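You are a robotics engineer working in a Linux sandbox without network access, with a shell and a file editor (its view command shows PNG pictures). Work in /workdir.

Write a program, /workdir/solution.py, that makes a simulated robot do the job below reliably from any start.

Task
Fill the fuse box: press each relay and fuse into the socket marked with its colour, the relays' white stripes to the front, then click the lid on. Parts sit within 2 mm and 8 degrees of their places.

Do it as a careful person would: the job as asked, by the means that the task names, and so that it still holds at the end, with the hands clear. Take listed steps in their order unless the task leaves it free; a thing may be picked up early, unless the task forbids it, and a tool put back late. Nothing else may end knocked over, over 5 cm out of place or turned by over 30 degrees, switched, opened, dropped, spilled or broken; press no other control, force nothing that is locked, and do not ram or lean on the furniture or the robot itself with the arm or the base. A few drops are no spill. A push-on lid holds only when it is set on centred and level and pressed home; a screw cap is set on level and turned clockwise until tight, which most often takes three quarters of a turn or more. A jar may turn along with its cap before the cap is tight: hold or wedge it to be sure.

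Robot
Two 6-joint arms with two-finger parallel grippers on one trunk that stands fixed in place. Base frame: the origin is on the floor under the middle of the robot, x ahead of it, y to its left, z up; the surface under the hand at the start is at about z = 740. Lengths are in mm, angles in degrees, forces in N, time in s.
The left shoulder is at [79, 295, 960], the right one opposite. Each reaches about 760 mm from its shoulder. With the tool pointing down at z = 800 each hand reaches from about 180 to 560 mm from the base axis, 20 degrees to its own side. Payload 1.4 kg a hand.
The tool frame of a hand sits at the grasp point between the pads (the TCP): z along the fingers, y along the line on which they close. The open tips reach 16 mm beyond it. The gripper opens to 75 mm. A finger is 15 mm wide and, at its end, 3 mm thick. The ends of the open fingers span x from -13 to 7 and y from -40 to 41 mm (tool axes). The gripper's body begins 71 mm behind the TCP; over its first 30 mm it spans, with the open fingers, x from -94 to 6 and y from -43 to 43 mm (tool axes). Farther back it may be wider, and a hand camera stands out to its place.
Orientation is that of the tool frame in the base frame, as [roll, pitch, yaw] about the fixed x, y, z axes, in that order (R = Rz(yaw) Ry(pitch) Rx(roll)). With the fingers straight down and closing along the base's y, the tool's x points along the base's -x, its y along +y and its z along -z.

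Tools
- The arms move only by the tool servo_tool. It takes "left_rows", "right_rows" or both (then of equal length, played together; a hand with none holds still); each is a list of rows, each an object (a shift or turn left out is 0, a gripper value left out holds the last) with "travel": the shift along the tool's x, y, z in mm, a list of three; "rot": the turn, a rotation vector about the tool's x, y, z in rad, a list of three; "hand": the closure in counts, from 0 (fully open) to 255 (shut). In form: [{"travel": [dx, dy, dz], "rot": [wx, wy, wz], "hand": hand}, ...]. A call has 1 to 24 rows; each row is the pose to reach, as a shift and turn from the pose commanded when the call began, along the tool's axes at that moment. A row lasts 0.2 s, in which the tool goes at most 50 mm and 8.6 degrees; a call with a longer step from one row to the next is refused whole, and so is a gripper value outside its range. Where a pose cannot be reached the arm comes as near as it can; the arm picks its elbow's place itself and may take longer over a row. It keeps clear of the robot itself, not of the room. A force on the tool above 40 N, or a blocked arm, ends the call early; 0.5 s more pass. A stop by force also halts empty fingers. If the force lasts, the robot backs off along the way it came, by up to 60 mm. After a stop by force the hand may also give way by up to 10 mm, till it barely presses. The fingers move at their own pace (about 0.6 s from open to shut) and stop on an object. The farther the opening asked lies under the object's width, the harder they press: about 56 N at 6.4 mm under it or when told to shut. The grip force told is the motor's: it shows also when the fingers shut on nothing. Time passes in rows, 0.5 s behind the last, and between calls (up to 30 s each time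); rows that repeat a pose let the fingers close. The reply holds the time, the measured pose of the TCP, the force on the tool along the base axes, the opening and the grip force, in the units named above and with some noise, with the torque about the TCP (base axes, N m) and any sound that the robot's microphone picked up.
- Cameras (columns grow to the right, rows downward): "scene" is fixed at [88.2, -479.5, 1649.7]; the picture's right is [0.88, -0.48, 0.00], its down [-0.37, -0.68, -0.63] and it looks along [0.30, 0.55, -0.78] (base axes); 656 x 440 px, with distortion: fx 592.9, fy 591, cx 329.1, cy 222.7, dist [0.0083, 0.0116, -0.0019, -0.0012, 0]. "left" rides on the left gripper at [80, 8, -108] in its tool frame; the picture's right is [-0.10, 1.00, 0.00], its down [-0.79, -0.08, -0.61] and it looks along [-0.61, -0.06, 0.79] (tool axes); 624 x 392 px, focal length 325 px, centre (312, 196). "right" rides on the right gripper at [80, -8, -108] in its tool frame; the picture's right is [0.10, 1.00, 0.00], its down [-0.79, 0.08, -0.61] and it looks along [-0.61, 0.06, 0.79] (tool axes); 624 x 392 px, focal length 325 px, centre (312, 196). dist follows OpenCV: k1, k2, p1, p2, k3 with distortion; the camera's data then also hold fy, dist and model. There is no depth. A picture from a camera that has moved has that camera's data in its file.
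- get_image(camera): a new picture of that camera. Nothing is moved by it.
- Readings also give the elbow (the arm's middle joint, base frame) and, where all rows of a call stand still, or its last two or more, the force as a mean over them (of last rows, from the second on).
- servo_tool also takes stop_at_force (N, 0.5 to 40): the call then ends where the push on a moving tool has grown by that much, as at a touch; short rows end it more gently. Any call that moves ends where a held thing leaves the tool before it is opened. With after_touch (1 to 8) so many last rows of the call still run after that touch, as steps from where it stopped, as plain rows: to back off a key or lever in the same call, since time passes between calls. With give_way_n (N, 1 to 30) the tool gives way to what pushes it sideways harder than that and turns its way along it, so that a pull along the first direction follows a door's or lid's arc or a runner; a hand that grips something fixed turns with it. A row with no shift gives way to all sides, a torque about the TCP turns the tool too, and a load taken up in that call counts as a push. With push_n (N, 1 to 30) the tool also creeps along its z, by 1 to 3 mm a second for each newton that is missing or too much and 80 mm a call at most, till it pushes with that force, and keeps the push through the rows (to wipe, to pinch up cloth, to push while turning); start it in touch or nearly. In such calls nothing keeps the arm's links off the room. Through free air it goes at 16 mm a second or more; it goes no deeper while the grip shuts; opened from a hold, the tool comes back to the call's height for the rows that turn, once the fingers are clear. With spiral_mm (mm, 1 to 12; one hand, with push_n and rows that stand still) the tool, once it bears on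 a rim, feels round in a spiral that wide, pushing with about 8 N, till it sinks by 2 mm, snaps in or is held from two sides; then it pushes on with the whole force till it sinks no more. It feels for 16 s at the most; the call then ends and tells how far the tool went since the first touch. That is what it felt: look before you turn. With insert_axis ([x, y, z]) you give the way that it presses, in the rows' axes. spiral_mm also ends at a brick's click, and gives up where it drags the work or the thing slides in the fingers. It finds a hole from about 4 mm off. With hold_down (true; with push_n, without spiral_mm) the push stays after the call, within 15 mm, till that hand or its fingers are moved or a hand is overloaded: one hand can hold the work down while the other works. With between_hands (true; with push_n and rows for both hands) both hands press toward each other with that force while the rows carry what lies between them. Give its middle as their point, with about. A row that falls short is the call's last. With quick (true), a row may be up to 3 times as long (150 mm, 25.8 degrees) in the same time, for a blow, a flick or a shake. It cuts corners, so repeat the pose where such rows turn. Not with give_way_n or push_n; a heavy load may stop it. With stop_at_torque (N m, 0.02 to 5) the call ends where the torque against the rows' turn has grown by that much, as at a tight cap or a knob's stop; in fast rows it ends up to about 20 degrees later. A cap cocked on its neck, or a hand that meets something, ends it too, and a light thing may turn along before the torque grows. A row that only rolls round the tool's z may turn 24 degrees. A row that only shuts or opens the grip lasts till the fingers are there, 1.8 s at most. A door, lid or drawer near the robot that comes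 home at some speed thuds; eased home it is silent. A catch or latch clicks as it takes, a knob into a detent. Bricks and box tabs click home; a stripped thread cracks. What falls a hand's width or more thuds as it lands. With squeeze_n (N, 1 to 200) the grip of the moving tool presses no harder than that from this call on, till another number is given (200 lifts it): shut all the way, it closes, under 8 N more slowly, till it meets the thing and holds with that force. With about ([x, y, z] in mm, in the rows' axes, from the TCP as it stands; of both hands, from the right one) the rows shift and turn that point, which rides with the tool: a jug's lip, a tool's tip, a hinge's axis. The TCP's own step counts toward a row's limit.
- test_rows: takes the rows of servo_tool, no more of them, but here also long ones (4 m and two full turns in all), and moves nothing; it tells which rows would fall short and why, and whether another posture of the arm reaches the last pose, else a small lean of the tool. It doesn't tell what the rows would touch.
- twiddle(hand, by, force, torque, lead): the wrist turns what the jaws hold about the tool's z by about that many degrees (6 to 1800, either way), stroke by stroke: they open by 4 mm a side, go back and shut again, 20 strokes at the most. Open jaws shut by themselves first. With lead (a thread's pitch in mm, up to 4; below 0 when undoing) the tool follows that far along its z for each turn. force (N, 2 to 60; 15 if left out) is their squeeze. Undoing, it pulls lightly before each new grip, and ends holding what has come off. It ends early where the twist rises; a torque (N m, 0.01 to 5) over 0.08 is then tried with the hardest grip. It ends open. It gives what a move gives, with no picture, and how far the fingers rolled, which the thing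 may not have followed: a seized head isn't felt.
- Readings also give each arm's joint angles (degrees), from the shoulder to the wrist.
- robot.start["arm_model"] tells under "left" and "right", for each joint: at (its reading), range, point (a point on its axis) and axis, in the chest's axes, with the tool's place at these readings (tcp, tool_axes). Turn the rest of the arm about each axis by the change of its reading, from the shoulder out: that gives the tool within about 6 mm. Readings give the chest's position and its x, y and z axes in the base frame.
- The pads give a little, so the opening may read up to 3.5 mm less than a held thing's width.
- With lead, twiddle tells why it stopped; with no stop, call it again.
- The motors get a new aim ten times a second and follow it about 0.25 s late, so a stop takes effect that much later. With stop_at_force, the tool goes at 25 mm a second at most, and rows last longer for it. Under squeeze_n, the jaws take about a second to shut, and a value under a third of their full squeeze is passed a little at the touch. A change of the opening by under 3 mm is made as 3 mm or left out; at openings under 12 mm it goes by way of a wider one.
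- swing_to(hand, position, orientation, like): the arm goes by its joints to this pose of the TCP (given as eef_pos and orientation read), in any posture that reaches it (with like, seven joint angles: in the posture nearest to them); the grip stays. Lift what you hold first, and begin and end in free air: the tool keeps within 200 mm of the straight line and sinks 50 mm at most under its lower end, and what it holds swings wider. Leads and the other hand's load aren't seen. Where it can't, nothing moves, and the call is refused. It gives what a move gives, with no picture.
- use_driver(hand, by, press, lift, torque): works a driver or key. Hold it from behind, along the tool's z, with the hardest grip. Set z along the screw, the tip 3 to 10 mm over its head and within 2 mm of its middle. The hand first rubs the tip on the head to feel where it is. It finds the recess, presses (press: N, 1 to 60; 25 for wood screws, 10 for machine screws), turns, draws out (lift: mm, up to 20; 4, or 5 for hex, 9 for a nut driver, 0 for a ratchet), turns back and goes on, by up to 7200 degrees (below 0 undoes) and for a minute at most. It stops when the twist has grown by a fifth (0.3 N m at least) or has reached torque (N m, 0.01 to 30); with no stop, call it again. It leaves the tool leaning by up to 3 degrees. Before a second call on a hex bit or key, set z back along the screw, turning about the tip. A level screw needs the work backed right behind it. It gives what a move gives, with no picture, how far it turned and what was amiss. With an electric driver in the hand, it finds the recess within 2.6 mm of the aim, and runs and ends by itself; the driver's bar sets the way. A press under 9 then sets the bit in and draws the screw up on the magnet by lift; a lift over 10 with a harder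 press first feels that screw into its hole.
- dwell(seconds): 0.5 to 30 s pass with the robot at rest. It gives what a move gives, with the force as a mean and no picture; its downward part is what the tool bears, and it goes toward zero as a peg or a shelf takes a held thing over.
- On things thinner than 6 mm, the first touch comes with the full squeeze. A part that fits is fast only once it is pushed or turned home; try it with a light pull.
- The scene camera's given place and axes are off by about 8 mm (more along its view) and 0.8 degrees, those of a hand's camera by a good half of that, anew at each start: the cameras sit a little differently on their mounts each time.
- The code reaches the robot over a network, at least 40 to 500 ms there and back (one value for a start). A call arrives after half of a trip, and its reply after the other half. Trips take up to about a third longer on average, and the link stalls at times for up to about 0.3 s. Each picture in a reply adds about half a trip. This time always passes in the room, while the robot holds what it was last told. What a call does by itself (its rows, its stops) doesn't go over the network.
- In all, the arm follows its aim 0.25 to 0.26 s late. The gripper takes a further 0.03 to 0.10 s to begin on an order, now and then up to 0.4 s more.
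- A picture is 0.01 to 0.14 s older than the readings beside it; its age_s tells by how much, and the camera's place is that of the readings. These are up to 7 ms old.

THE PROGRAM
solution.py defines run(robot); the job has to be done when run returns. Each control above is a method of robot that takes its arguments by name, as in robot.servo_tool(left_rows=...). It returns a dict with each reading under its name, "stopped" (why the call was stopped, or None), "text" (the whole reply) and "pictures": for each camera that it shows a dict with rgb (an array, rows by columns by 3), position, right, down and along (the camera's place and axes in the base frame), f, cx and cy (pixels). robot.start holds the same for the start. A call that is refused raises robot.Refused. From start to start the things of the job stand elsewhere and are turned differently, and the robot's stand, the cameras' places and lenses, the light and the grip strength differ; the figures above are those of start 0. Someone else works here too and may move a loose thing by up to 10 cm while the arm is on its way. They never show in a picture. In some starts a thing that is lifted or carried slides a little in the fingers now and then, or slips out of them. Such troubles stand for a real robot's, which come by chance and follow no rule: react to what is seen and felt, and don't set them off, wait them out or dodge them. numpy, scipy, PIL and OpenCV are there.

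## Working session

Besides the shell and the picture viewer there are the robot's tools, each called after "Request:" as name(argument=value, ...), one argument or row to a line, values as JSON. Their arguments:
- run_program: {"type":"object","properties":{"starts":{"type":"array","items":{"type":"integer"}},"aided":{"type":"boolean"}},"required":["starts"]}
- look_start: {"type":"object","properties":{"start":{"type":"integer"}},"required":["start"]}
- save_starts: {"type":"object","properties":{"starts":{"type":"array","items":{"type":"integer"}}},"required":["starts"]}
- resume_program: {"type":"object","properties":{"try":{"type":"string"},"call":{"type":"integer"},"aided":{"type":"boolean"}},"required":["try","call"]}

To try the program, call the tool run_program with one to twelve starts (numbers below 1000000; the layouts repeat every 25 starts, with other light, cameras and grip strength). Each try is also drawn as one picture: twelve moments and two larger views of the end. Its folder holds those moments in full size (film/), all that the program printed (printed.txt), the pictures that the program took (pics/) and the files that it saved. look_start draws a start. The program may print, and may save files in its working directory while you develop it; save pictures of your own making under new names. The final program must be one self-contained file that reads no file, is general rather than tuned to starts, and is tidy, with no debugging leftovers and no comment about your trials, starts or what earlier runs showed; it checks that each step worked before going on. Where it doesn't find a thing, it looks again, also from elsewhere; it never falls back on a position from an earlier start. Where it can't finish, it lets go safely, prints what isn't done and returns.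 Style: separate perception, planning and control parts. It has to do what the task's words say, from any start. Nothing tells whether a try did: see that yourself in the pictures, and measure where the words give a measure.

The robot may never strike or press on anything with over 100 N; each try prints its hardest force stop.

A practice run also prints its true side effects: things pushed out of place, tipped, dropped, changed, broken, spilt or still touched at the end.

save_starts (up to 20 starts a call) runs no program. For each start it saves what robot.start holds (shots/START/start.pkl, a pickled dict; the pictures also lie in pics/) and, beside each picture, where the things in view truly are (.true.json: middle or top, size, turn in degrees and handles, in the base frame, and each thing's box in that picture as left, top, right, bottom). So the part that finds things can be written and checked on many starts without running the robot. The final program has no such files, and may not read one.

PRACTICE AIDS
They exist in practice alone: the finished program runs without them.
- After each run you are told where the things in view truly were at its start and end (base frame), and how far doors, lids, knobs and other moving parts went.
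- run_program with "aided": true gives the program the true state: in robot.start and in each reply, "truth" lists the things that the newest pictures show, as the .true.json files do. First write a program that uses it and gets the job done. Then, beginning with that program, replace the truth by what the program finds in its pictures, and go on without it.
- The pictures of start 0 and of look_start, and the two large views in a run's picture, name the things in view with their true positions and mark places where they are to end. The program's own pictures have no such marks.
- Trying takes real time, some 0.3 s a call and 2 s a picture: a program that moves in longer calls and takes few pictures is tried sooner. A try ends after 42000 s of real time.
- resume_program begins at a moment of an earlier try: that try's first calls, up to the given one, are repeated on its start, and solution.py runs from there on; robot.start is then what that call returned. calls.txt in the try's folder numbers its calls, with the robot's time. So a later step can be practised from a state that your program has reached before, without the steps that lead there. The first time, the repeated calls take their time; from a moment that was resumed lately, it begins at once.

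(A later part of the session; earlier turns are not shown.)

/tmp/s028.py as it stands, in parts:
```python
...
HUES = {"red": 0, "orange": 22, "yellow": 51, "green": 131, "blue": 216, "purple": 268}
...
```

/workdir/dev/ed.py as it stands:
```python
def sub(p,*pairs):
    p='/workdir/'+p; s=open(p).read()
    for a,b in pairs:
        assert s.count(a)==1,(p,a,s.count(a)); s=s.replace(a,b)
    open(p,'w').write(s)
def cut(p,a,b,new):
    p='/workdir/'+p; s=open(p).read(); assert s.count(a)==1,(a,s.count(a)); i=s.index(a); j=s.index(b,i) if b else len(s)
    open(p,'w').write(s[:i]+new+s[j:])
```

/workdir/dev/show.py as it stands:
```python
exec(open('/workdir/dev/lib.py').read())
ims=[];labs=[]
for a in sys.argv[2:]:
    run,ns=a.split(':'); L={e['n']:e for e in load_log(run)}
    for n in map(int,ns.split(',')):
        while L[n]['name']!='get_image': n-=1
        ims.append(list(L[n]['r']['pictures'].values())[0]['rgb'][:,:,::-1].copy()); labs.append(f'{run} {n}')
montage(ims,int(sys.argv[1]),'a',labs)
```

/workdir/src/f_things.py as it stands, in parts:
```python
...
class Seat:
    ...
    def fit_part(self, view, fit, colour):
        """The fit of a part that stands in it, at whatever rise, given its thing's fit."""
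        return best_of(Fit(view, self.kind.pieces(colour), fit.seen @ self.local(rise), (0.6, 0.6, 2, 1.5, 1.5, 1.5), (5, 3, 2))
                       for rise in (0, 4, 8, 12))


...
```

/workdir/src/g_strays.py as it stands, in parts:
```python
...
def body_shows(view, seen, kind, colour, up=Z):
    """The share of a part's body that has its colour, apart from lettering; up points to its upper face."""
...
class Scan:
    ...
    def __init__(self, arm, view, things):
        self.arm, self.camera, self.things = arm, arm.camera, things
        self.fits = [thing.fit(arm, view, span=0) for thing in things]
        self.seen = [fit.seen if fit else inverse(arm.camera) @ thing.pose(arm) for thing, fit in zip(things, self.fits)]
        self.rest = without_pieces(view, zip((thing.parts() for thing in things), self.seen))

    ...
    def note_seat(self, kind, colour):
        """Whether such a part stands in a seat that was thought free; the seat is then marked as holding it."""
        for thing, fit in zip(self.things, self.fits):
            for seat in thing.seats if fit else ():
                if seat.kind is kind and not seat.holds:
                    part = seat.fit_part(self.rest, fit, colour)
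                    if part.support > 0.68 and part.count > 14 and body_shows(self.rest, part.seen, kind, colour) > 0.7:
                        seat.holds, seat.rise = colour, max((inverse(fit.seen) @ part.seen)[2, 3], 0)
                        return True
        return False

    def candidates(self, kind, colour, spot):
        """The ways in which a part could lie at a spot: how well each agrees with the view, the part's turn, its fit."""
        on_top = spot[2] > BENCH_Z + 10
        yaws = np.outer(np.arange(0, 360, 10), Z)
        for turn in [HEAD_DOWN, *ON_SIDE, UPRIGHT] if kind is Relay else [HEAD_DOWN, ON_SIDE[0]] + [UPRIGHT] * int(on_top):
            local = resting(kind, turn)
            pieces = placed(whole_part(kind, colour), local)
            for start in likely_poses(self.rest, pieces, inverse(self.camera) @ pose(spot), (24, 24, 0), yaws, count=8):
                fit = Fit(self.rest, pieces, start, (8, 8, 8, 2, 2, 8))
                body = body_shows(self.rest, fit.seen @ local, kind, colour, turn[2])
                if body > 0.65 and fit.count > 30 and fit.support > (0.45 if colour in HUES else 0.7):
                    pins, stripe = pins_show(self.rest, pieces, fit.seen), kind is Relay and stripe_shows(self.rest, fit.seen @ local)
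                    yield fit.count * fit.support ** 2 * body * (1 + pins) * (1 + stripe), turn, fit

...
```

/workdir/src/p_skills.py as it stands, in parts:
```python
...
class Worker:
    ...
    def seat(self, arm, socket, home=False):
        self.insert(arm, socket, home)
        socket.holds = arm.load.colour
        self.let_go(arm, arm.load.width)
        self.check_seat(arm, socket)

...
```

View /workdir/view/a.png

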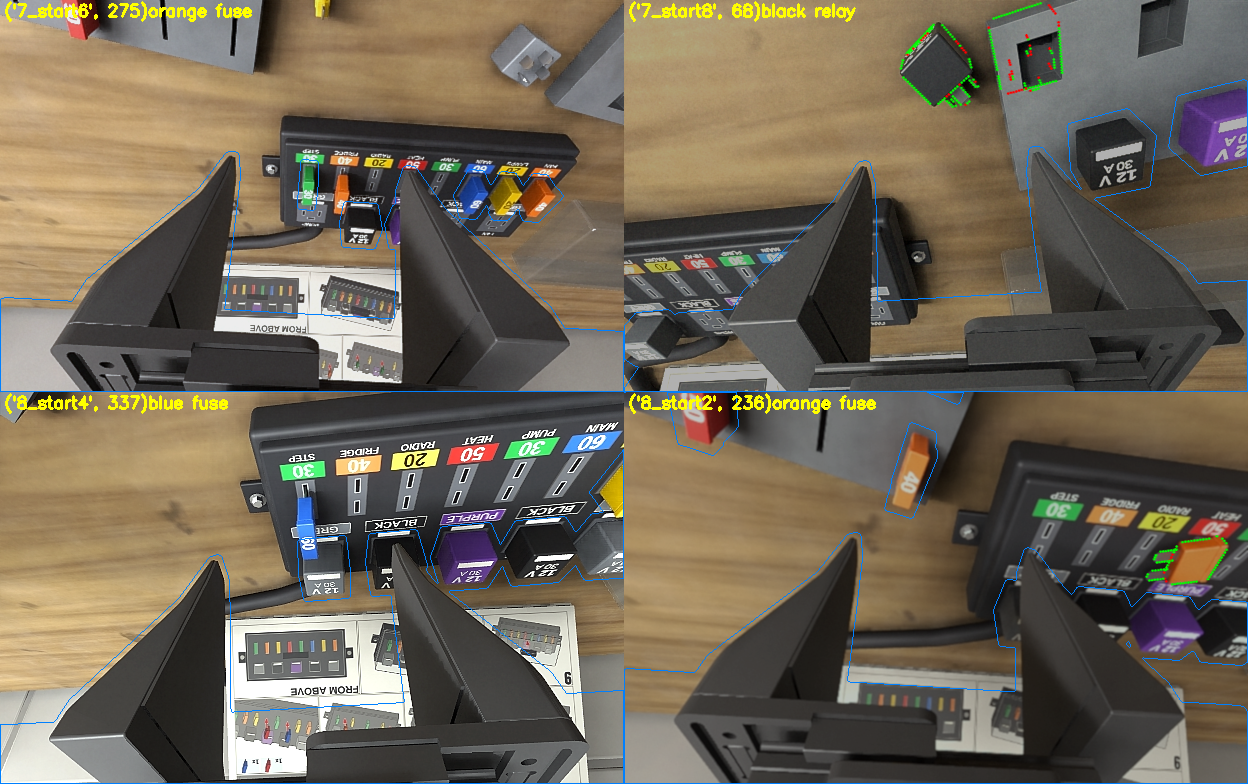

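```bash
cd /workdir/dev; python - <<'EOF'
from ed import *
sub('src/g_strays.py',
('self.arm, self.camera, self.things = arm, arm.camera, things','self.arm, self.camera, self.view, self.things = arm, arm.camera, view, things'),
('part = seat.fit_part(self.rest, fit, colour)','part = seat.fit_part(self.view, fit, colour)'),
('body_shows(self.rest, part.seen, kind, colour) > 0.7','body_shows(self.view, part.seen, kind, colour) > 0.7'),
('(0.45 if colour in HUES else 0.7)','(0.45 if colour in HUES else 0.75)'))
EOF
cd ..; OMP_NUM_THREADS=1 OPENBLAS_NUM_THREADS=1 python dev/t87.py; mkdir -p keep/src029 && cp src/*.py keep/src029/; dev/mk.sh dev/dbg.py dev/z_slip.py dev/z_cfg.py
```

```text
204 Counter({'fs': 105, 'seat': 56, 'ok': 33, 'rej': 23})
7_start6 275 300 orange fuse FALSE SEAT fuse place 7 of the fuse box 999
7_start8 68 200 black relay FALSE [339.78 149.32 746.21]
7_start8 68 200 black relay FALSE [339.78 149.32 746.21]
7_start8 85 200 black relay FALSE [470.43   4.01 787.04]
7_start8 100 200 purple relay FALSE [655.25  53.44 735.82]
8_start2 236 200 orange fuse MISS [ 487.48 -109.53  740.  ]
```

Request:
run_program(
  starts=[4,2,9,12,15,18],
  aided=true,
)

```text
start 4: the program ran to its end; ended at 1381 s after 624 calls; force stops 0; side effects: none; picture: runs/029_start4/film.png
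truly, at the start (base frame, mm): grey relay middle [316.0, 321.0, 767.0], turned -73.0 degrees; black relay middle [334.0, 265.0, 767.0], turned -73.0 degrees; purple relay middle [363.0, 366.0, 767.0], turned -73.0 degrees; black relay middle [380.0, 310.0, 767.0], turned -73.0 degrees; grey relay middle [299.0, 376.0, 767.0], turned -73.0 degrees; orange fuse middle [589.0, -62.0, 744.0], turned -55.0 degrees; yellow fuse middle [292.0, -44.0, 765.0], turned -59.0 degrees; blue fuse middle [413.0, -132.0, 765.0], turned -59.0 degrees; green fuse middle [340.0, -123.0, 765.0], turned -59.0 degrees; red fuse middle [389.0, -93.0, 765.0], turned -59.0 degrees; yellow fuse middle [316.0, -84.0, 765.0], turned -59.0 degrees; orange fuse middle [366.0, -54.0, 765.0], turned -59.0 degrees; green fuse middle [364.0, -162.0, 765.0], turned -59.0 degrees; fuse box lid middle [590.0, 429.0, 773.0], turned -82.0 degrees; relay holder middle [344.0, 329.0, 750.0], turned -73.0 degrees; scrap tray middle [405.0, -670.0, 754.0], turned -90.0 degrees
truly, at the end (base frame, mm): grey relay middle [552.0, 220.0, 784.0], turned -90.0 degrees; black relay middle [552.0, 170.0, 784.0], turned -90.0 degrees; purple relay middle [552.0, 120.0, 783.0], turned -90.0 degrees; black relay middle [552.0, 70.0, 784.0], turned -90.0 degrees; grey relay middle [552.0, 20.0, 784.0], turned -90.0 degrees; orange fuse middle [498.0, 227.0, 781.0], turned -90.0 degrees; yellow fuse middle [498.0, 74.0, 781.0], turned -90.0 degrees; blue fuse middle [498.0, 166.0, 781.0], turned -90.0 degrees; green fuse middle [498.0, 13.0, 781.0], turned -90.0 degrees; red fuse middle [498.0, 105.0, 781.0], turned -90.0 degrees; yellow fuse middle [498.0, 196.0, 781.0], turned -90.0 degrees; orange fuse middle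 [498.0, 44.0, 781.0], turned -90.0 degrees; green fuse middle [498.0, 135.0, 781.0], turned -90.0 degrees; fuse box lid middle [520.0, 120.0, 801.0], turned -90.0 degrees; relay holder middle [344.0, 329.0, 750.0], turned -73.0 degrees; scrap tray middle [405.0, -670.0, 754.0], turned -90.0 degrees
Setback: the yellow fuse slipped out of the fingers.
Setback: the blue fuse slipped out of the fingers.
Setback: the green fuse slipped out of the fingers.
Setback: the red fuse doesn't go into fuse place 5 of the fuse box.
All relays and fuses are in and the lid is on.

start 2: the program ran to its end; ended at 1034 s after 465 calls; force stops 0; side effects: none; picture: runs/029_start2/film.png
truly, at the start (base frame, mm): grey relay middle [348.0, 370.0, 767.0], turned -102.0 degrees; black relay middle [336.0, 313.0, 767.0], turned -102.0 degrees; purple relay middle [410.0, 386.0, 767.0], turned -102.0 degrees; black relay middle [398.0, 329.0, 767.0], turned -102.0 degrees; grey relay middle [360.0, 426.0, 767.0], turned -102.0 degrees; orange fuse middle [467.0, -116.0, 765.0], turned -104.0 degrees; yellow fuse middle [411.0, -102.0, 765.0], turned -104.0 degrees; blue fuse middle [434.0, -250.0, 765.0], turned -104.0 degrees; green fuse middle [389.0, -192.0, 765.0], turned -104.0 degrees; red fuse middle [445.0, -205.0, 765.0], turned -104.0 degrees; yellow fuse middle [400.0, -147.0, 765.0], turned -104.0 degrees; orange fuse middle [456.0, -161.0, 765.0], turned -104.0 degrees; green fuse middle [378.0, -236.0, 765.0], turned -104.0 degrees; fuse box lid middle [620.0, 404.0, 773.0], turned -97.0 degrees; relay holder middle [376.0, 364.0, 750.0], turned -102.0 degrees; fuse holder middle [422.0, -176.0, 750.0], turned -104.0 degrees
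truly, at the end (base frame, mm): grey relay middle [552.0, -30.0, 784.0], turned -91.0 degrees; black relay middle [552.0, 120.0, 784.0], turned -90.0 degrees; purple relay middle [552.0, 70.0, 784.0], turned -91.0 degrees; black relay middle [552.0, 20.0, 783.0], turned -91.0 degrees; grey relay middle [552.0, 170.0, 784.0], turned -90.0 degrees; orange fuse middle [498.0, -6.0, 781.0], turned -90.0 degrees; yellow fuse middle [498.0, 146.0, 781.0], turned -90.0 degrees; blue fuse middle [498.0, 116.0, 781.0], turned -90.0 degrees; green fuse middle [498.0, 85.0, 781.0], turned -90.0 degrees; red fuse middle [498.0, 55.0, 781.0], turned -90.0 degrees; yellow fuse middle [498.0, 24.0, 781.0], turned -90.0 degrees; orange fuse middle [498.0, 177.0, 781.0], turned -90.0 degrees; green fuse middle [498.0, -37.0, 781.0], turned -90.0 degrees; fuse box lid middle [520.0, 70.0, 801.0], turned -90.0 degrees; relay holder middle [376.0, 363.0, 750.0], turned -102.0 degrees; fuse holder middle [422.0, -177.0, 750.0], turned -104.0 degrees
Setback: the grey relay slipped out of the fingers.
Setback: the grey relay slipped out of the fingers.
Setback: the orange fuse slipped out of the fingers.
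All relays and fuses are in and the lid is on.

start 9: the program ran to its end; ended at 893 s after 409 calls; force stops 0; side effects: none; picture: runs/029_start9/film.png
truly, at the start (base frame, mm): grey relay middle [330.0, 175.0, 767.0], turned -69.0 degrees; black relay middle [351.0, 121.0, 767.0], turned -69.0 degrees; purple relay middle [374.0, 223.0, 767.0], turned -69.0 degrees; black relay middle [395.0, 168.0, 767.0], turned -69.0 degrees; grey relay middle [309.0, 229.0, 767.0], turned -69.0 degrees; orange fuse middle [609.0, -209.0, 765.0], turned -81.0 degrees; yellow fuse middle [552.0, -219.0, 765.0], turned -81.0 degrees; blue fuse middle [632.0, -346.0, 765.0], turned -81.0 degrees; green fuse middle [567.0, -310.0, 765.0], turned -81.0 degrees; red fuse middle [624.0, -300.0, 765.0], turned -81.0 degrees; yellow fuse middle [559.0, -264.0, 765.0], turned -81.0 degrees; orange fuse middle [617.0, -255.0, 765.0], turned -81.0 degrees; green fuse middle [574.0, -355.0, 765.0], turned -81.0 degrees; fuse box lid middle [578.0, 358.0, 773.0], turned -64.0 degrees; relay holder middle [357.0, 185.0, 750.0], turned -69.0 degrees; scrap tray middle [405.0, -770.0, 754.0], turned -90.0 degrees
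truly, at the end (base frame, mm): grey relay middle [552.0, 120.0, 784.0], turned -91.0 degrees; black relay middle [552.0, 70.0, 784.0], turned -91.0 degrees; purple relay middle [552.0, 20.0, 784.0], turned -91.0 degrees; black relay middle [552.0, -30.0, 784.0], turned -90.0 degrees; grey relay middle [309.0, 229.0, 767.0], turned -69.0 degrees; orange fuse middle [498.0, 127.0, 781.0], turned -90.0 degrees; yellow fuse middle [498.0, 96.0, 781.0], turned -90.0 degrees; blue fuse middle [498.0, 66.0, 781.0], turned -90.0 degrees; green fuse middle [498.0, 35.0, 781.0], turned -90.0 degrees; red fuse middle [498.0, 5.0, 781.0], turned -90.0 degrees; yellow fuse middle [498.0, -26.0, 781.0], turned -90.0 degrees; orange fuse middle [498.0, -56.0, 781.0], turned -90.0 degrees; green fuse middle [498.0, -87.0, 781.0], turned -90.0 degrees; fuse box lid middle [578.0, 358.0, 773.0], turned -64.0 degrees; relay holder middle [357.0, 185.0, 750.0], turned -69.0 degrees; fuse holder middle [592.0, -282.0, 750.0], turned -81.0 degrees
Setback: the grey relay slipped out of the fingers.
Setback: the grey relay slipped out of the fingers.
Setback: the black relay slipped out of the fingers.
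Not done: relay place 5 of the fuse box isn't filled; the lid isn't on.

start 12: the program ran to its end; ended at 1162 s after 532 calls; force stops 0; side effects: none; picture: runs/029_start12/film.png
truly, at the start (base frame, mm): grey relay middle [384.0, 282.0, 767.0], turned -65.0 degrees; black relay middle [408.0, 229.0, 767.0], turned -65.0 degrees; purple relay middle [424.0, 333.0, 767.0], turned -65.0 degrees; black relay middle [448.0, 280.0, 767.0], turned -65.0 degrees; grey relay middle [359.0, 334.0, 767.0], turned -65.0 degrees; orange fuse middle [399.0, -138.0, 765.0], turned -55.0 degrees; yellow fuse middle [352.0, -172.0, 765.0], turned -55.0 degrees; blue fuse middle [479.0, -251.0, 765.0], turned -55.0 degrees; green fuse middle [405.0, -247.0, 765.0], turned -55.0 degrees; red fuse middle [453.0, -213.0, 765.0], turned -55.0 degrees; yellow fuse middle [379.0, -210.0, 765.0], turned -55.0 degrees; orange fuse middle [426.0, -176.0, 765.0], turned -55.0 degrees; green fuse middle [432.0, -284.0, 765.0], turned -55.0 degrees; fuse box lid middle [611.0, 367.0, 773.0], turned -101.0 degrees; relay holder middle [410.0, 294.0, 750.0], turned -65.0 degrees; fuse holder middle [416.0, -211.0, 750.0], turned -55.0 degrees
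truly, at the end (base frame, mm): grey relay middle [552.0, -80.0, 784.0], turned -89.0 degrees; black relay middle [552.0, -30.0, 784.0], turned -91.0 degrees; purple relay middle [552.0, 20.0, 784.0], turned -90.0 degrees; black relay middle [552.0, 70.0, 784.0], turned -90.0 degrees; grey relay middle [552.0, 120.0, 784.0], turned -91.0 degrees; orange fuse middle [498.0, 127.0, 781.0], turned -90.0 degrees; yellow fuse middle [498.0, 96.0, 781.0], turned -90.0 degrees; blue fuse middle [498.0, 66.0, 781.0], turned -90.0 degrees; green fuse middle [498.0, 35.0, 781.0], turned -90.0 degrees; red fuse middle [498.0, 5.0, 781.0], turned -90.0 degrees; yellow fuse middle [498.0, -26.0, 781.0], turned -90.0 degrees; orange fuse middle [498.0, -56.0, 781.0], turned -90.0 degrees; green fuse middle [498.0, -87.0, 781.0], turned -90.0 degrees; fuse box lid middle [520.0, 20.0, 801.0], turned -90.0 degrees; relay holder middle [410.0, 294.0, 750.0], turned -65.0 degrees; fuse holder middle [416.0, -211.0, 750.0], turned -54.0 degrees
Setback: the black relay slipped out of the fingers.
Setback: the grey relay slipped out of the fingers.
Setback: the grey relay has moved.
Setback: the grey relay has moved.
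Setback: the grey relay has moved.
Setback: the grey relay has moved.
Setback: the grey relay isn't where it was.
Setback: the grey relay wasn't found.
All relays and fuses are in and the lid is on.

start 15: the program ran to its end; ended at 959 s after 475 calls; force stops 0; side effects: none; picture: runs/029_start15/film.png
truly, at the start (base frame, mm): grey relay middle [426.0, 272.0, 767.0], turned -95.0 degrees; black relay middle [420.0, 214.0, 767.0], turned -95.0 degrees; purple relay middle [486.0, 295.0, 767.0], turned -95.0 degrees; black relay middle [481.0, 237.0, 767.0], turned -95.0 degrees; grey relay middle [431.0, 330.0, 767.0], turned -95.0 degrees; orange fuse middle [508.0, -192.0, 765.0], turned -99.0 degrees; yellow fuse middle [450.0, -183.0, 765.0], turned -99.0 degrees; blue fuse middle [486.0, -329.0, 765.0], turned -99.0 degrees; green fuse middle [436.0, -274.0, 765.0], turned -99.0 degrees; red fuse middle [493.0, -283.0, 765.0], turned -99.0 degrees; yellow fuse middle [443.0, -229.0, 765.0], turned -99.0 degrees; orange fuse middle [500.0, -238.0, 765.0], turned -99.0 degrees; green fuse middle [429.0, -320.0, 765.0], turned -99.0 degrees; fuse box lid middle [610.0, 303.0, 773.0], turned -93.0 degrees; relay holder middle [454.0, 269.0, 750.0], turned -95.0 degrees; fuse holder middle [468.0, -256.0, 750.0], turned -99.0 degrees
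truly, at the end (base frame, mm): grey relay middle [552.0, 120.0, 784.0], turned -91.0 degrees; black relay middle [552.0, 70.0, 784.0], turned -90.0 degrees; purple relay middle [552.0, 20.0, 784.0], turned -90.0 degrees; black relay middle [552.0, -30.0, 784.0], turned -90.0 degrees; grey relay middle [552.0, -80.0, 784.0], turned -90.0 degrees; orange fuse middle [498.0, 127.0, 781.0], turned -90.0 degrees; yellow fuse middle [498.0, 96.0, 781.0], turned -90.0 degrees; blue fuse middle [498.0, 66.0, 781.0], turned -90.0 degrees; green fuse middle [498.0, 35.0, 781.0], turned -90.0 degrees; red fuse middle [498.0, 5.0, 781.0], turned -90.0 degrees; yellow fuse middle [498.0, -26.0, 781.0], turned -90.0 degrees; orange fuse middle [498.0, -56.0, 781.0], turned -90.0 degrees; green fuse middle [498.0, -87.0, 781.0], turned -90.0 degrees; fuse box lid middle [520.0, 20.0, 801.0], turned -90.0 degrees; relay holder middle [454.0, 269.0, 750.0], turned -96.0 degrees; fuse holder middle [468.0, -255.0, 750.0], turned -99.0 degrees
Setback: the orange fuse slipped out of the fingers.
Setback: the red fuse slipped out of the fingers.
Setback: the green fuse slipped out of the fingers.
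All relays and fuses are in and the lid is on.

start 18: the program ran to its end; ended at 975 s after 497 calls; force stops 0; side effects: none; picture: runs/029_start18/film.png
truly, at the start (base frame, mm): grey relay middle [383.0, 254.0, 767.0], turned -54.0 degrees; black relay middle [417.0, 207.0, 767.0], turned -54.0 degrees; purple relay middle [413.0, 311.0, 767.0], turned -54.0 degrees; black relay middle [447.0, 265.0, 767.0], turned -54.0 degrees; grey relay middle [349.0, 301.0, 767.0], turned -54.0 degrees; orange fuse middle [548.0, -263.0, 765.0], turned -127.0 degrees; yellow fuse middle [502.0, -228.0, 765.0], turned -127.0 degrees; blue fuse middle [464.0, -373.0, 765.0], turned -127.0 degrees; green fuse middle [446.0, -301.0, 765.0], turned -127.0 degrees; red fuse middle [492.0, -336.0, 765.0], turned -127.0 degrees; yellow fuse middle [474.0, -265.0, 765.0], turned -127.0 degrees; orange fuse middle [520.0, -300.0, 765.0], turned -127.0 degrees; green fuse middle [418.0, -338.0, 765.0], turned -127.0 degrees; fuse box lid middle [605.0, 350.0, 773.0], turned -90.0 degrees; relay holder middle [407.0, 271.0, 750.0], turned -54.0 degrees; fuse holder middle [483.0, -301.0, 750.0], turned -127.0 degrees
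truly, at the end (base frame, mm): grey relay middle [552.0, -80.0, 783.0], turned -90.0 degrees; black relay middle [552.0, -30.0, 784.0], turned -90.0 degrees; purple relay middle [552.0, 20.0, 784.0], turned -90.0 degrees; black relay middle [552.0, 70.0, 783.0], turned -90.0 degrees; grey relay middle [552.0, 120.0, 784.0], turned -90.0 degrees; orange fuse middle [498.0, 127.0, 781.0], turned -90.0 degrees; yellow fuse middle [498.0, 96.0, 781.0], turned -90.0 degrees; blue fuse middle [498.0, 66.0, 781.0], turned -90.0 degrees; green fuse middle [498.0, 35.0, 781.0], turned -90.0 degrees; red fuse middle [498.0, 5.0, 781.0], turned -90.0 degrees; yellow fuse middle [498.0, -26.0, 781.0], turned -90.0 degrees; orange fuse middle [498.0, -56.0, 781.0], turned -90.0 degrees; green fuse middle [498.0, -87.0, 781.0], turned -90.0 degrees; fuse box lid middle [520.0, 20.0, 801.0], turned -90.0 degrees; relay holder middle [407.0, 271.0, 750.0], turned -54.0 degrees; fuse holder middle [482.0, -301.0, 750.0], turned -128.0 degrees
Setback: the grey relay slipped out of the fingers.
Setback: the grey relay slipped out of the fingers.
Setback: the grey relay slipped out of the fingers.
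All relays and fuses are in and the lid is on.
```

```bash
cd /workdir; ls; wc -l src/*.py; ls runs | tail -20; cat dev/mk.sh; cat dev/dig.py
```

```text
__pycache__
dev
keep
pics
runs
shots
solution.py
src
start0
view
   79 src/a_geometry.py
  180 src/b_shapes.py
  273 src/c_vision.py
   50 src/d_camera.py
   86 src/e_colours.py
  232 src/f_things.py
  153 src/g_strays.py
  118 src/k_plan.py
  126 src/l_regrasp.py
  194 src/m_arm.py
  400 src/p_skills.py
   25 src/y_run.py
 1916 total
026_start3
026_start9
027_start10
027_start11
027_start14
027_start5
027_start6
027_start8
028_start1
028_start2
028_start20
028_start3
028_start4
028_start7
029_start12
029_start15
029_start18
029_start2
029_start4
029_start9
#!/bin/bash
cd /workdir; cat src/[a-y]_*.py "$@" > solution.py; python -m py_compile solution.py
import sys,re,glob
for d in sorted(sum((glob.glob(f'/workdir/runs/{a}*') for a in sys.argv[1:]),[])):
    print('=====',d); n=0; tries=[]; k=0; prev=None
    for l in open(d+'/trace.txt'):
        l=l.rstrip(); body=re.sub(r'^\[\d+ \d+s\] *','',l)
        nums=lambda: [float(x) for x in re.findall(r'-?\d+\.?\d*(?:e-?\d+)?',body)]
        show=False
        if body.startswith('CARRY'):
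            if k: tries.append(k)
            k=0; last=l
        elif body.startswith('ENTRY'): k+=1
        elif body.startswith('inbox'): show='None' in body
        elif body.startswith('held'):
            v=nums(); show=abs(v[2])>3 or abs(v[4])>4.5 or abs(v[0])>3.5 or v[6]<0.6
        elif body.startswith('see'): show='NONE' in body or float(body.split('sup ')[1][:4])<0.7
        elif body.startswith('seat'): 
            w=body.split(); r=float(w[-2]); show= w[-1]!='True' and not (6<r<10.5 and body.split('(')[1].split(')')[0]!=w[-4])
        elif body.startswith('pressed'): show='True' not in body
        elif body.startswith('REPLY'): show=body!="REPLY ['heard: snap']"
        elif body.startswith('took'): v=nums(); show='None' in body or max(map(abs,v[:3]))>2.6
        elif body.startswith('mount'): show=False
        elif body.startswith('FOUND'): show=not any(x in body for x in ("['grey', 'black', 'purple', 'black', 'grey', 'orange', 'yellow', 'blue', 'green', 'red', 'yellow', 'orange', 'green']","['grey', 'grey', 'black', 'purple', 'black']","['yellow', 'yellow', 'green', 'green', 'orange', 'orange', 'red', 'blue']","lid []"))
        else: show=True
        if show and body!=prev: print(l[:230]); prev=body
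    print('entries',tries+[k])
```

```bash
cd /workdir; cat src/y_run.py; cat src/p_skills.py
```

```text
MOST_STEPS, MOST_SETBACKS_IN_A_ROW = 120, 12


def attempt(worker, action):
    """The result of an action; None after a setback."""
    try:
        return action()
    except (Setback, worker.robot.Refused) as setback:
        print(f"Setback: {setback}.")
        if isinstance(setback, Slip):
            worker.left_at = setback.place
        return None


def run(robot):
    worker, setbacks = Worker(robot), 0
    for _ in range(MOST_STEPS):
        going = attempt(worker, worker.step)
        setbacks = setbacks + 1 if going is None else 0
        if going is False or setbacks == MOST_SETBACKS_IN_A_ROW:
            break
    attempt(worker, worker.withdraw)
    undone = worker.undone()
    print("Not done: " + "; ".join(undone) + "." if undone else "All relays and fuses are in and the lid is on.")
# ======================================================================================
# Control: the steps of the job
# ======================================================================================

# A way to work pins into their holes: the part's tilt, how far it is drawn forward,
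# how deep it is pressed meanwhile, and the ends of a sweep from side to side before that.
Entry = namedtuple("Entry", "tilt draw depth sweep")
AIMED, SWEPT = Entry(11.0, 7.0, 2.0, [0]), Entry(5.0, 5.0, 3.0, [0, -4, 4, -2, 0])
ENTRIES = [(AIMED, 2), (AIMED, 2), (SWEPT, 1.5), (SWEPT, 3.5), (AIMED, 3.5), (SWEPT, -0.5), (SWEPT, 1.5), (AIMED, 0.5),
           (SWEPT, 5), (SWEPT, -2), (SWEPT, 1.5)]


class Worker:
    def __init__(self, robot):
        self.robot, self.arms = robot, [Arm(robot, "left"), Arm(robot, "right")]
        self.box, self.holders, self.lid = Box(), [Holder(Relay), Holder(Fuse)], Lid()
        self.things = [self.box, *self.holders, self.lid]
        self.stray, self.left_at, self.effort = None, None, Counter()

    def holder_of(self, kind):
        return next(holder for holder in self.holders if holder.kind is kind)

    # Moving and looking

    def travel(self, arm, goal, gap=None, height=TRAVEL_Z):
        """Rise, cross over everything and come down to the goal, with the other hand out of the way."""
        for other in self.arms:
            if other is not arm and hands_meet(other.goal, goal):
                self.park(other)
        shift, turn = difference(arm.goal, goal)
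        up, over = raised(arm.goal, height), raised(goal, height)
        if np.linalg.norm(turn) > 50:
            way = [up, *arm.linkage.sweep(up, over), over]
        else:
            way = [up, over] if np.linalg.norm(shift[:2]) > 12 or np.linalg.norm(turn) > 15 else []
        if not arm.move(*way, goal, gap=gap) and np.linalg.norm((arm.tool - goal)[:3, 3]) > 15:
            raise Setback(f"the {arm.side} hand was stopped on its way")

    def park(self, arm):
        rest = hand_pose((340, 430 if arm.side == "left" else -430, 930), 0, 10)
        if np.linalg.norm((arm.goal - rest)[:3, 3]) > 30:
            up = raised(arm.goal, TRAVEL_Z)
            arm.move(up, *arm.linkage.sweep(up, rest), rest)

    def nearest_arms(self, point):
        return self.arms if point[1] > 0 else self.arms[::-1]

    def look_at(self, arm, target, distance=300.0):
        """A view of a point; None where the arm can't get one."""
        tool = viewpoint(arm, target, distance)
        if tool is None:
            return None
        self.travel(arm, tool, gap=FULL_GAP)
        return arm.look()

    def find(self, thing, arms=None, whole=True, distance=300.0):
        """Look for a thing from one place after another, till it is found and, if wanted, read in whole."""
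        for arm in arms or self.nearest_arms(thing.latest[:3, 3]):
            found, targets = False, search_targets(arm, thing.pose(arm)[:3, 3])
            while targets:
                target = targets.pop(0)
                view = self.look_at(arm, target, distance)
                fit = view and thing.sight(arm, view, span=160 + np.linalg.norm(target - thing.pose(arm)[:3, 3]))
                if fit:
                    thing.read(view, fit)
                    if thing.known or not whole:
                        return
                    if not found:
                        found, targets = True, search_targets(arm, thing.pose(arm)[:3, 3])
        raise Setback(f"the {thing.name} wasn't found")

    def survey(self):
        """Find and read whatever isn't known yet, or no longer."""
        for arm in self.arms:
            if arm.side not in self.box.sightings:
                self.find(self.box, [arm], whole=False)
        for thing in (self.box, *self.holders):
            needed = thing is self.box or any(seat.holds for seat in thing.seats)
            if not thing.known or (thing.lost and needed):
                self.find(thing)

    def read_again(self, kind):
        """Read the colours of a kind's labels and parts anew, each time from closer by."""
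        self.effort[kind] += 1
        for thing in (self.box, self.holder_of(kind)):
            for seat in thing.seats:
                seat.unread = seat.kind is kind and not seat.done
            self.find(thing, distance=300.0 - 35 * self.effort[kind])

    # Taking hold and letting go

    def close_in(self, arm, thing, tool, gap):
        """Come to just above a pose that is given in a thing's frame, looking twice on the way; gives that pose."""
        thing.attend(arm)
        for height in (60, 26):
            before = thing.pose(arm) @ tool
            self.travel(arm, shifted(before, Z * height), gap=gap)
            if not thing.sight(arm, arm.look()):
                raise Setback(f"the {thing.name} isn't where it was")
            arm.trim()
            if np.linalg.norm((thing.pose(arm) @ tool - before)[:3, 3]) > height / 2.5:
                raise Setback(f"the {thing.name} has moved")
        return thing.pose(arm) @ tool

    def take(self, arm, thing, local, grasp, width):
        """Grip what sits at local in a thing. Gives its pose in the tool frame, or None where the fingers missed it."""
        goal = self.close_in(arm, thing, local @ grasp, min(width + 16, FULL_GAP))
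        if arm.move(goal, pace=12) and arm.tool[2, 3] - goal[2, 3] < 6:
            arm.grip(0)
            if abs(arm.gap - width + 1) < 3:
                return inverse(arm.tool) @ thing.pose(arm) @ local
        self.let_go(arm, width)
        return None

    def lift(self, arm, load):
        arm.load = load
        arm.move(shifted(arm.goal, Z * 22), pace=9, settle=0)

    def let_go(self, arm, width):
        arm.load, self.left_at = None, arm.tool[:3, 3]
        arm.grip(min(width + 15, FULL_GAP))
        arm.move(shifted(arm.goal, Z * 45), pace=14)

    def set_down(self, arm, place, height=TRAVEL_Z):
        """Lower the load till it bears on the bench at a place, and let go."""
        tool = arm.load.tool_for(place)
        self.travel(arm, shifted(tool, Z * 20), height=height)
        arm.trim()
        arm.move(shifted(tool, -Z * 5), pace=5)
        self.let_go(arm, arm.load.width)

    def free_hands(self):
        """Lay down what a failed step has left in a hand: the lid at its place, a part on a free spot of the bench."""
        for arm in self.arms:
            if isinstance(arm.load, HeldPart):
                held = arm.tool @ arm.load.grip
                self.set_down(arm, shifted(resting(arm.load.kind, held[:3, :3]), Obstacles(self.things).free_spot(held[1, 3])))
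            elif arm.load:
                self.set_down(arm, self.lid.pose(arm), LID_TRAVEL_Z)

    # Working at the box

    def line_up(self, arm, thing):
        """See the load and a thing in one picture, so that the next move sets one right to the other."""
        if not any(thing.sight(arm, arm.look(), span=span) for span in (40, 130)):
            raise Setback(f"the {thing.name} doesn't show")
        arm.trim()

    def held_in(self, arm, thing):
        """The load's pose in a thing's frame, while it bears on that thing."""
        fit = thing.fit(arm, arm.look(), span=0)
        return inverse(fit.seen) @ inverse(arm.mount) @ arm.load.grip if fit else None

    def press(self, arm, travel):
        """Push straight down, harder and harder, on something that is travel short of home, till it clicks."""
        home = shifted(arm.goal, Z * (arm.tool[2, 3] - arm.goal[2, 3] - travel))
        for depth in range(12, 48, 5):
            if arm.clicked or not arm.move(shifted(home, -Z * depth), pace=4, settle=0) or arm.force[2] > 33:
                break
        arm.move(home, pace=8, settle=0)
        return arm.clicked

    # Relays and fuses

    def feel_pins(self, arm, socket):
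        """Learn how deep the load sits in the fingers by setting its pins down beside their holes."""
        pins, before = socket.kind.pins, arm.goal
        above, down = (arm.load.tool_for(socket.pose(arm, pins + rise) @ pose(4.5 * Y)) for rise in (8, -5))
        arm.move(above, pace=8)
        self.line_up(arm, socket.thing)
        arm.move(down, pace=3)
        place = self.held_in(arm, socket.thing)
        if place is not None:
            arm.load.grip = arm.load.grip @ pose(Z * (pins - place[2, 3]))
        arm.move(before, pace=8, settle=0)

    def try_entry(self, arm, socket, entry, behind, lead):
        """Set the front pins down behind their holes, then draw them in while the part comes upright.

        lead is how far the command runs ahead of the part during the draw. Gives the part's pose in the socket.
        """
        toe = pose((-0.4 * socket.kind.length, 0, -socket.kind.pins))

        def tool(depth, side=0.0, drawn=0.0, slant=1.0):
            shift = toe[:3, 3] * X + (*((behind, side) + drawn * lead), -depth)
            return arm.load.tool_for(socket.pose(arm, 0) @ pose(shift, turn_about(-Y * slant * entry.tilt)) @ inverse(toe))

        arm.move(tool(-20), tool(-8), pace=8)
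        self.line_up(arm, socket.thing)
        arm.clicked = False
        sides = [side for first, last in zip(entry.sweep, entry.sweep[1:])
                 for side in np.linspace(first, last, int(abs(last - first) / 1.2) + 2)[1:]]
        shares, depth = (0.2, 0.4, 0.6, 0.8, 1, 1), entry.depth
        arm.play([tool(step) for step in (-6, -4, -2, 0, depth / 2, depth)]
                 + [tool(depth, side) for side in sides] + [tool(depth, 0, share) for share in shares]
                 + [tool(depth + (5 - depth) * share, 0, 1 - 0.55 * share ** 2, 1 - 1.125 * share) for share in shares]
                 + [tool(6, 0, 0.35, 0)] * 2)
        place = self.held_in(arm, socket.thing)
        return place if place is None else inverse(socket.local(0)) @ place

    def insert(self, arm, socket, home):
        """Get the held part's pins into a seat and, if it is to go home, press it till it clicks."""
        socket.thing.attend(arm)
        self.travel(arm, arm.load.tool_for(socket.pose(arm, socket.kind.pins + 26)))
        self.line_up(arm, socket.thing)
        entries = [(entry, behind) for entry, behind in ENTRIES if arm.load.tracked or entry is SWEPT]
        if socket.label and not arm.load.tracked:
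            self.feel_pins(arm, socket)
        # The arm is softest across its own plane, so a straight draw needs a sideways lead.
        heading = yaw_of(arm.heading(arm.tool)) - yaw_of(socket.pose(arm))
        way = -np.array([1, np.tan(np.radians(np.clip(heading - 12 * np.sign(heading), -45, 45)))])
        correction = np.zeros(2)
        for entry, behind in entries:
            place = self.try_entry(arm, socket, entry, behind, entry.draw * way + correction)
            off, rise = (np.zeros(2), socket.kind.pins) if place is None else (place[:2, 3], place[2, 3])
            pressing = home and arm.load.clearance > 1
            if rise < 9.8 or (pressing and rise < 10.7 and np.linalg.norm(off) < 1.3):
                socket.rise, socket.fast = rise, pressing and self.press(arm, rise)
                if socket.fast or not pressing:
                    return
            else:
                correction = np.clip(correction - 0.6 * off, -3, 3)
            arm.move(raised(arm.goal, arm.load.tool_for(socket.pose(arm, socket.kind.pins + 6))[2, 3]), pace=5, settle=0)
            if rise > socket.kind.pins + 6:  # Something lies in the way.
                break
        socket.jams += 1
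        raise Setback(f"the {arm.load.name} doesn't go into {socket}")

    def check_seat(self, arm, socket):
        """Measure how far the part in a socket stands above home; it is fast if it clicked and is down."""
        view = arm.look()
        fit = socket.thing.sight(arm, view, span=40, without=socket)
        part = fit and socket.fit_part(view, fit, socket.holds)
        if part and part.support > 0.55:
            socket.rise = max((inverse(fit.seen) @ part.seen)[2, 3], 0)
            socket.fast &= socket.rise < 4
        if socket.fast:
            socket.rise = 0.0

    def seat(self, arm, socket, home=False):
        self.insert(arm, socket, home)
        socket.holds = arm.load.colour
        self.let_go(arm, arm.load.width)
        self.check_seat(arm, socket)

    def carry(self, carry):
        arm, source, socket = carry.arm, carry.source, carry.socket
        kind, colour = source.kind, source.holds
        grip = self.take(arm, source.thing, source.local(), grasp_of(kind, carry.lean), kind.width)
        source.holds, source.rise, source.fast = None, 0.0, False
        try:
            if grip is None:
                raise Setback(f"the fingers missed the {colour} {kind.name}")
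            self.lift(arm, HeldPart(kind, colour, kind.width, grip))
            self.seat(arm, socket, home=colour == socket.label)
        except Setback:
            if arm.load:
                self.seat(arm, source)
            elif source.thing is not self.box:
                source.unread = True  # The part may still be in its slot, or have fallen back in.
            raise

    # Parts that have fallen

    def scan(self, target, distance=300.0):
        """What the nearer arm sees around a point; None where it can't look there."""
        arm = self.nearest_arms(target)[0]
        view = self.look_at(arm, target, distance)
        return view and Scan(arm, view, self.things)

    def search(self, kind, colour):
        """Look over the bench for a missing part, closely at whatever may be it, till it shows in a seat or as the stray."""
        near, checked = self.holder_of(kind).latest[:3, 3] if self.left_at is None else self.left_at, []
        for target in bench_targets(near):
            wide = self.scan(target)
            if wide and wide.note_seat(kind, colour):
                return
            for spot in sorted(wide.spots(kind, colour) if wide else [], key=lambda spot: np.linalg.norm(spot - near)):
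                if all(np.linalg.norm(spot - other) > 25 for other in checked):
                    checked.append(spot)
                    close = self.scan(spot, 200)
                    if close and close.note_seat(kind, colour):
                        return
                    self.stray = close and close.identify(kind, colour, spot)
                    if self.stray:
                        return
        self.effort[kind, colour] += 12
        raise Setback(f"the {colour} {kind.name} wasn't found")

    def drag(self, stray, arm, tool, shift):
        """Draw a part that no grip fits into the open, with the shut fingertips on top of it."""
        goal = shifted(self.close_in(arm, stray, tool, 40), -Z * 6)
        stray.lost = True
        arm.grip(0)
        arm.move(goal, pace=8)
        arm.move(shifted(goal, shift), pace=8)
        self.let_go(arm, 0)

    def regrasp(self, stray, arm, grasp, width, end):
        """Take the stray to a seat, or to a pose on the bench."""
        grip = self.take(arm, stray, stray.local, grasp, width)
        stray.lost = True
        if grip is None:
            raise Setback(f"the fingers missed the {stray.name}")
        self.lift(arm, HeldPart(stray.kind, stray.colour, width, grip))
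        if isinstance(end, Seat):
            self.seat(arm, end)
        else:
            self.set_down(arm, end)

    def recover(self, kind, colour):
        """Find a missing part or, once it is found, bring it one move nearer to a seat."""
        self.effort[kind, colour] += 1
        if self.lid.lost:
            self.find(self.lid)
        stray, obstacles = self.stray, Obstacles(self.things)
        if not stray or stray.lost or (stray.kind, stray.colour) != (kind, colour):
            self.search(kind, colour)
        elif move := Regrasp(self.arms, self.box.seats + self.holder_of(kind).seats, obstacles, stray).first_move:
            self.regrasp(stray, *move)
        elif drag := plan_drag(self.arms, obstacles, stray):
            self.drag(stray, *drag)
        else:
            self.effort[kind, colour] += 12
            stray.lost = True
            raise Setback(f"the {stray.name} is out of reach")

    # The lid

    def centre_lid(self, arm):
        """Nudge the lid while it rides on the box's rim; true once it has sunk over the rim."""
        for _ in range(4):
            place = self.held_in(arm, self.box)
            if arm.clicked or place is None or np.abs((place - LID_HOME)[:3, 3]).max() < 5:
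                return arm.clicked or place is not None
            nudge = LID_HOME @ inverse(level_pose((*place[:2, 3], LID_HOME[2, 3]), yaw_of(place)))
            arm.move(self.box.pose(arm) @ nudge @ inverse(self.box.pose(arm)) @ arm.goal, pace=2)
        return False

    def close_lid(self):
        self.find(self.lid)
        arm, grasp = plan_lid(self.arms, self.box, self.lid)
        grip = self.take(arm, self.lid, np.eye(4), grasp, HANDLE[1])
        if grip is None:
            raise Setback("the fingers missed the lid's handle")
        self.lift(arm, Load("lid", lid_pieces(), HANDLE[1], grip))

        def tool(above):
            return arm.load.tool_for(shifted(self.box.pose(arm) @ LID_HOME, Z * above))

        rim = LID_HEIGHT - LID_HOME[2, 3]
        self.box.attend(arm)
        self.travel(arm, tool(rim + 36), height=LID_TRAVEL_Z)
        self.line_up(arm, self.box)
        for _ in range(4):
            arm.move(tool(rim + 8), pace=10)
            self.line_up(arm, self.box)
            arm.clicked = False
            arm.move(tool(0), pace=3)
            if self.centre_lid(arm) and self.press(arm, 1.5):
                self.lid.fast = True
                self.let_go(arm, HANDLE[1])
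                return
        raise Setback("the lid doesn't click on")

    # The whole job

    def step(self):
        """Do the next thing that the job needs; false where there is nothing more that can be done."""
        self.free_hands()
        if self.lid.fast:
            return False
        self.survey()
        missing, spare = count_parts(self.box, self.holders)
        misread = [kind for kind, _ in missing if kind in dict(spare) and self.effort[kind] < 3]
        carry = plan_next(self.arms, self.box, self.holders)
        patience = 12 if carry and not carry.socket.jams else 40
        sought = [part for part in missing if self.effort[part] < patience]
        if misread:
            self.read_again(misread[0])
        elif sought:
            self.recover(*sought[0])
        elif carry:
            self.carry(carry)
        elif all(seat.done for seat in self.box.seats):
            self.close_lid()
        else:
            return False
        return True

    def withdraw(self):
        self.free_hands()
        for arm in self.arms:
            self.park(arm)

    def undone(self):
        """What is left of the job, in words."""
        sockets = [f"{seat} isn't filled" for seat in self.box.seats if not seat.done]
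        return sockets + ([] if self.lid.fast else ["the lid isn't on"])
```

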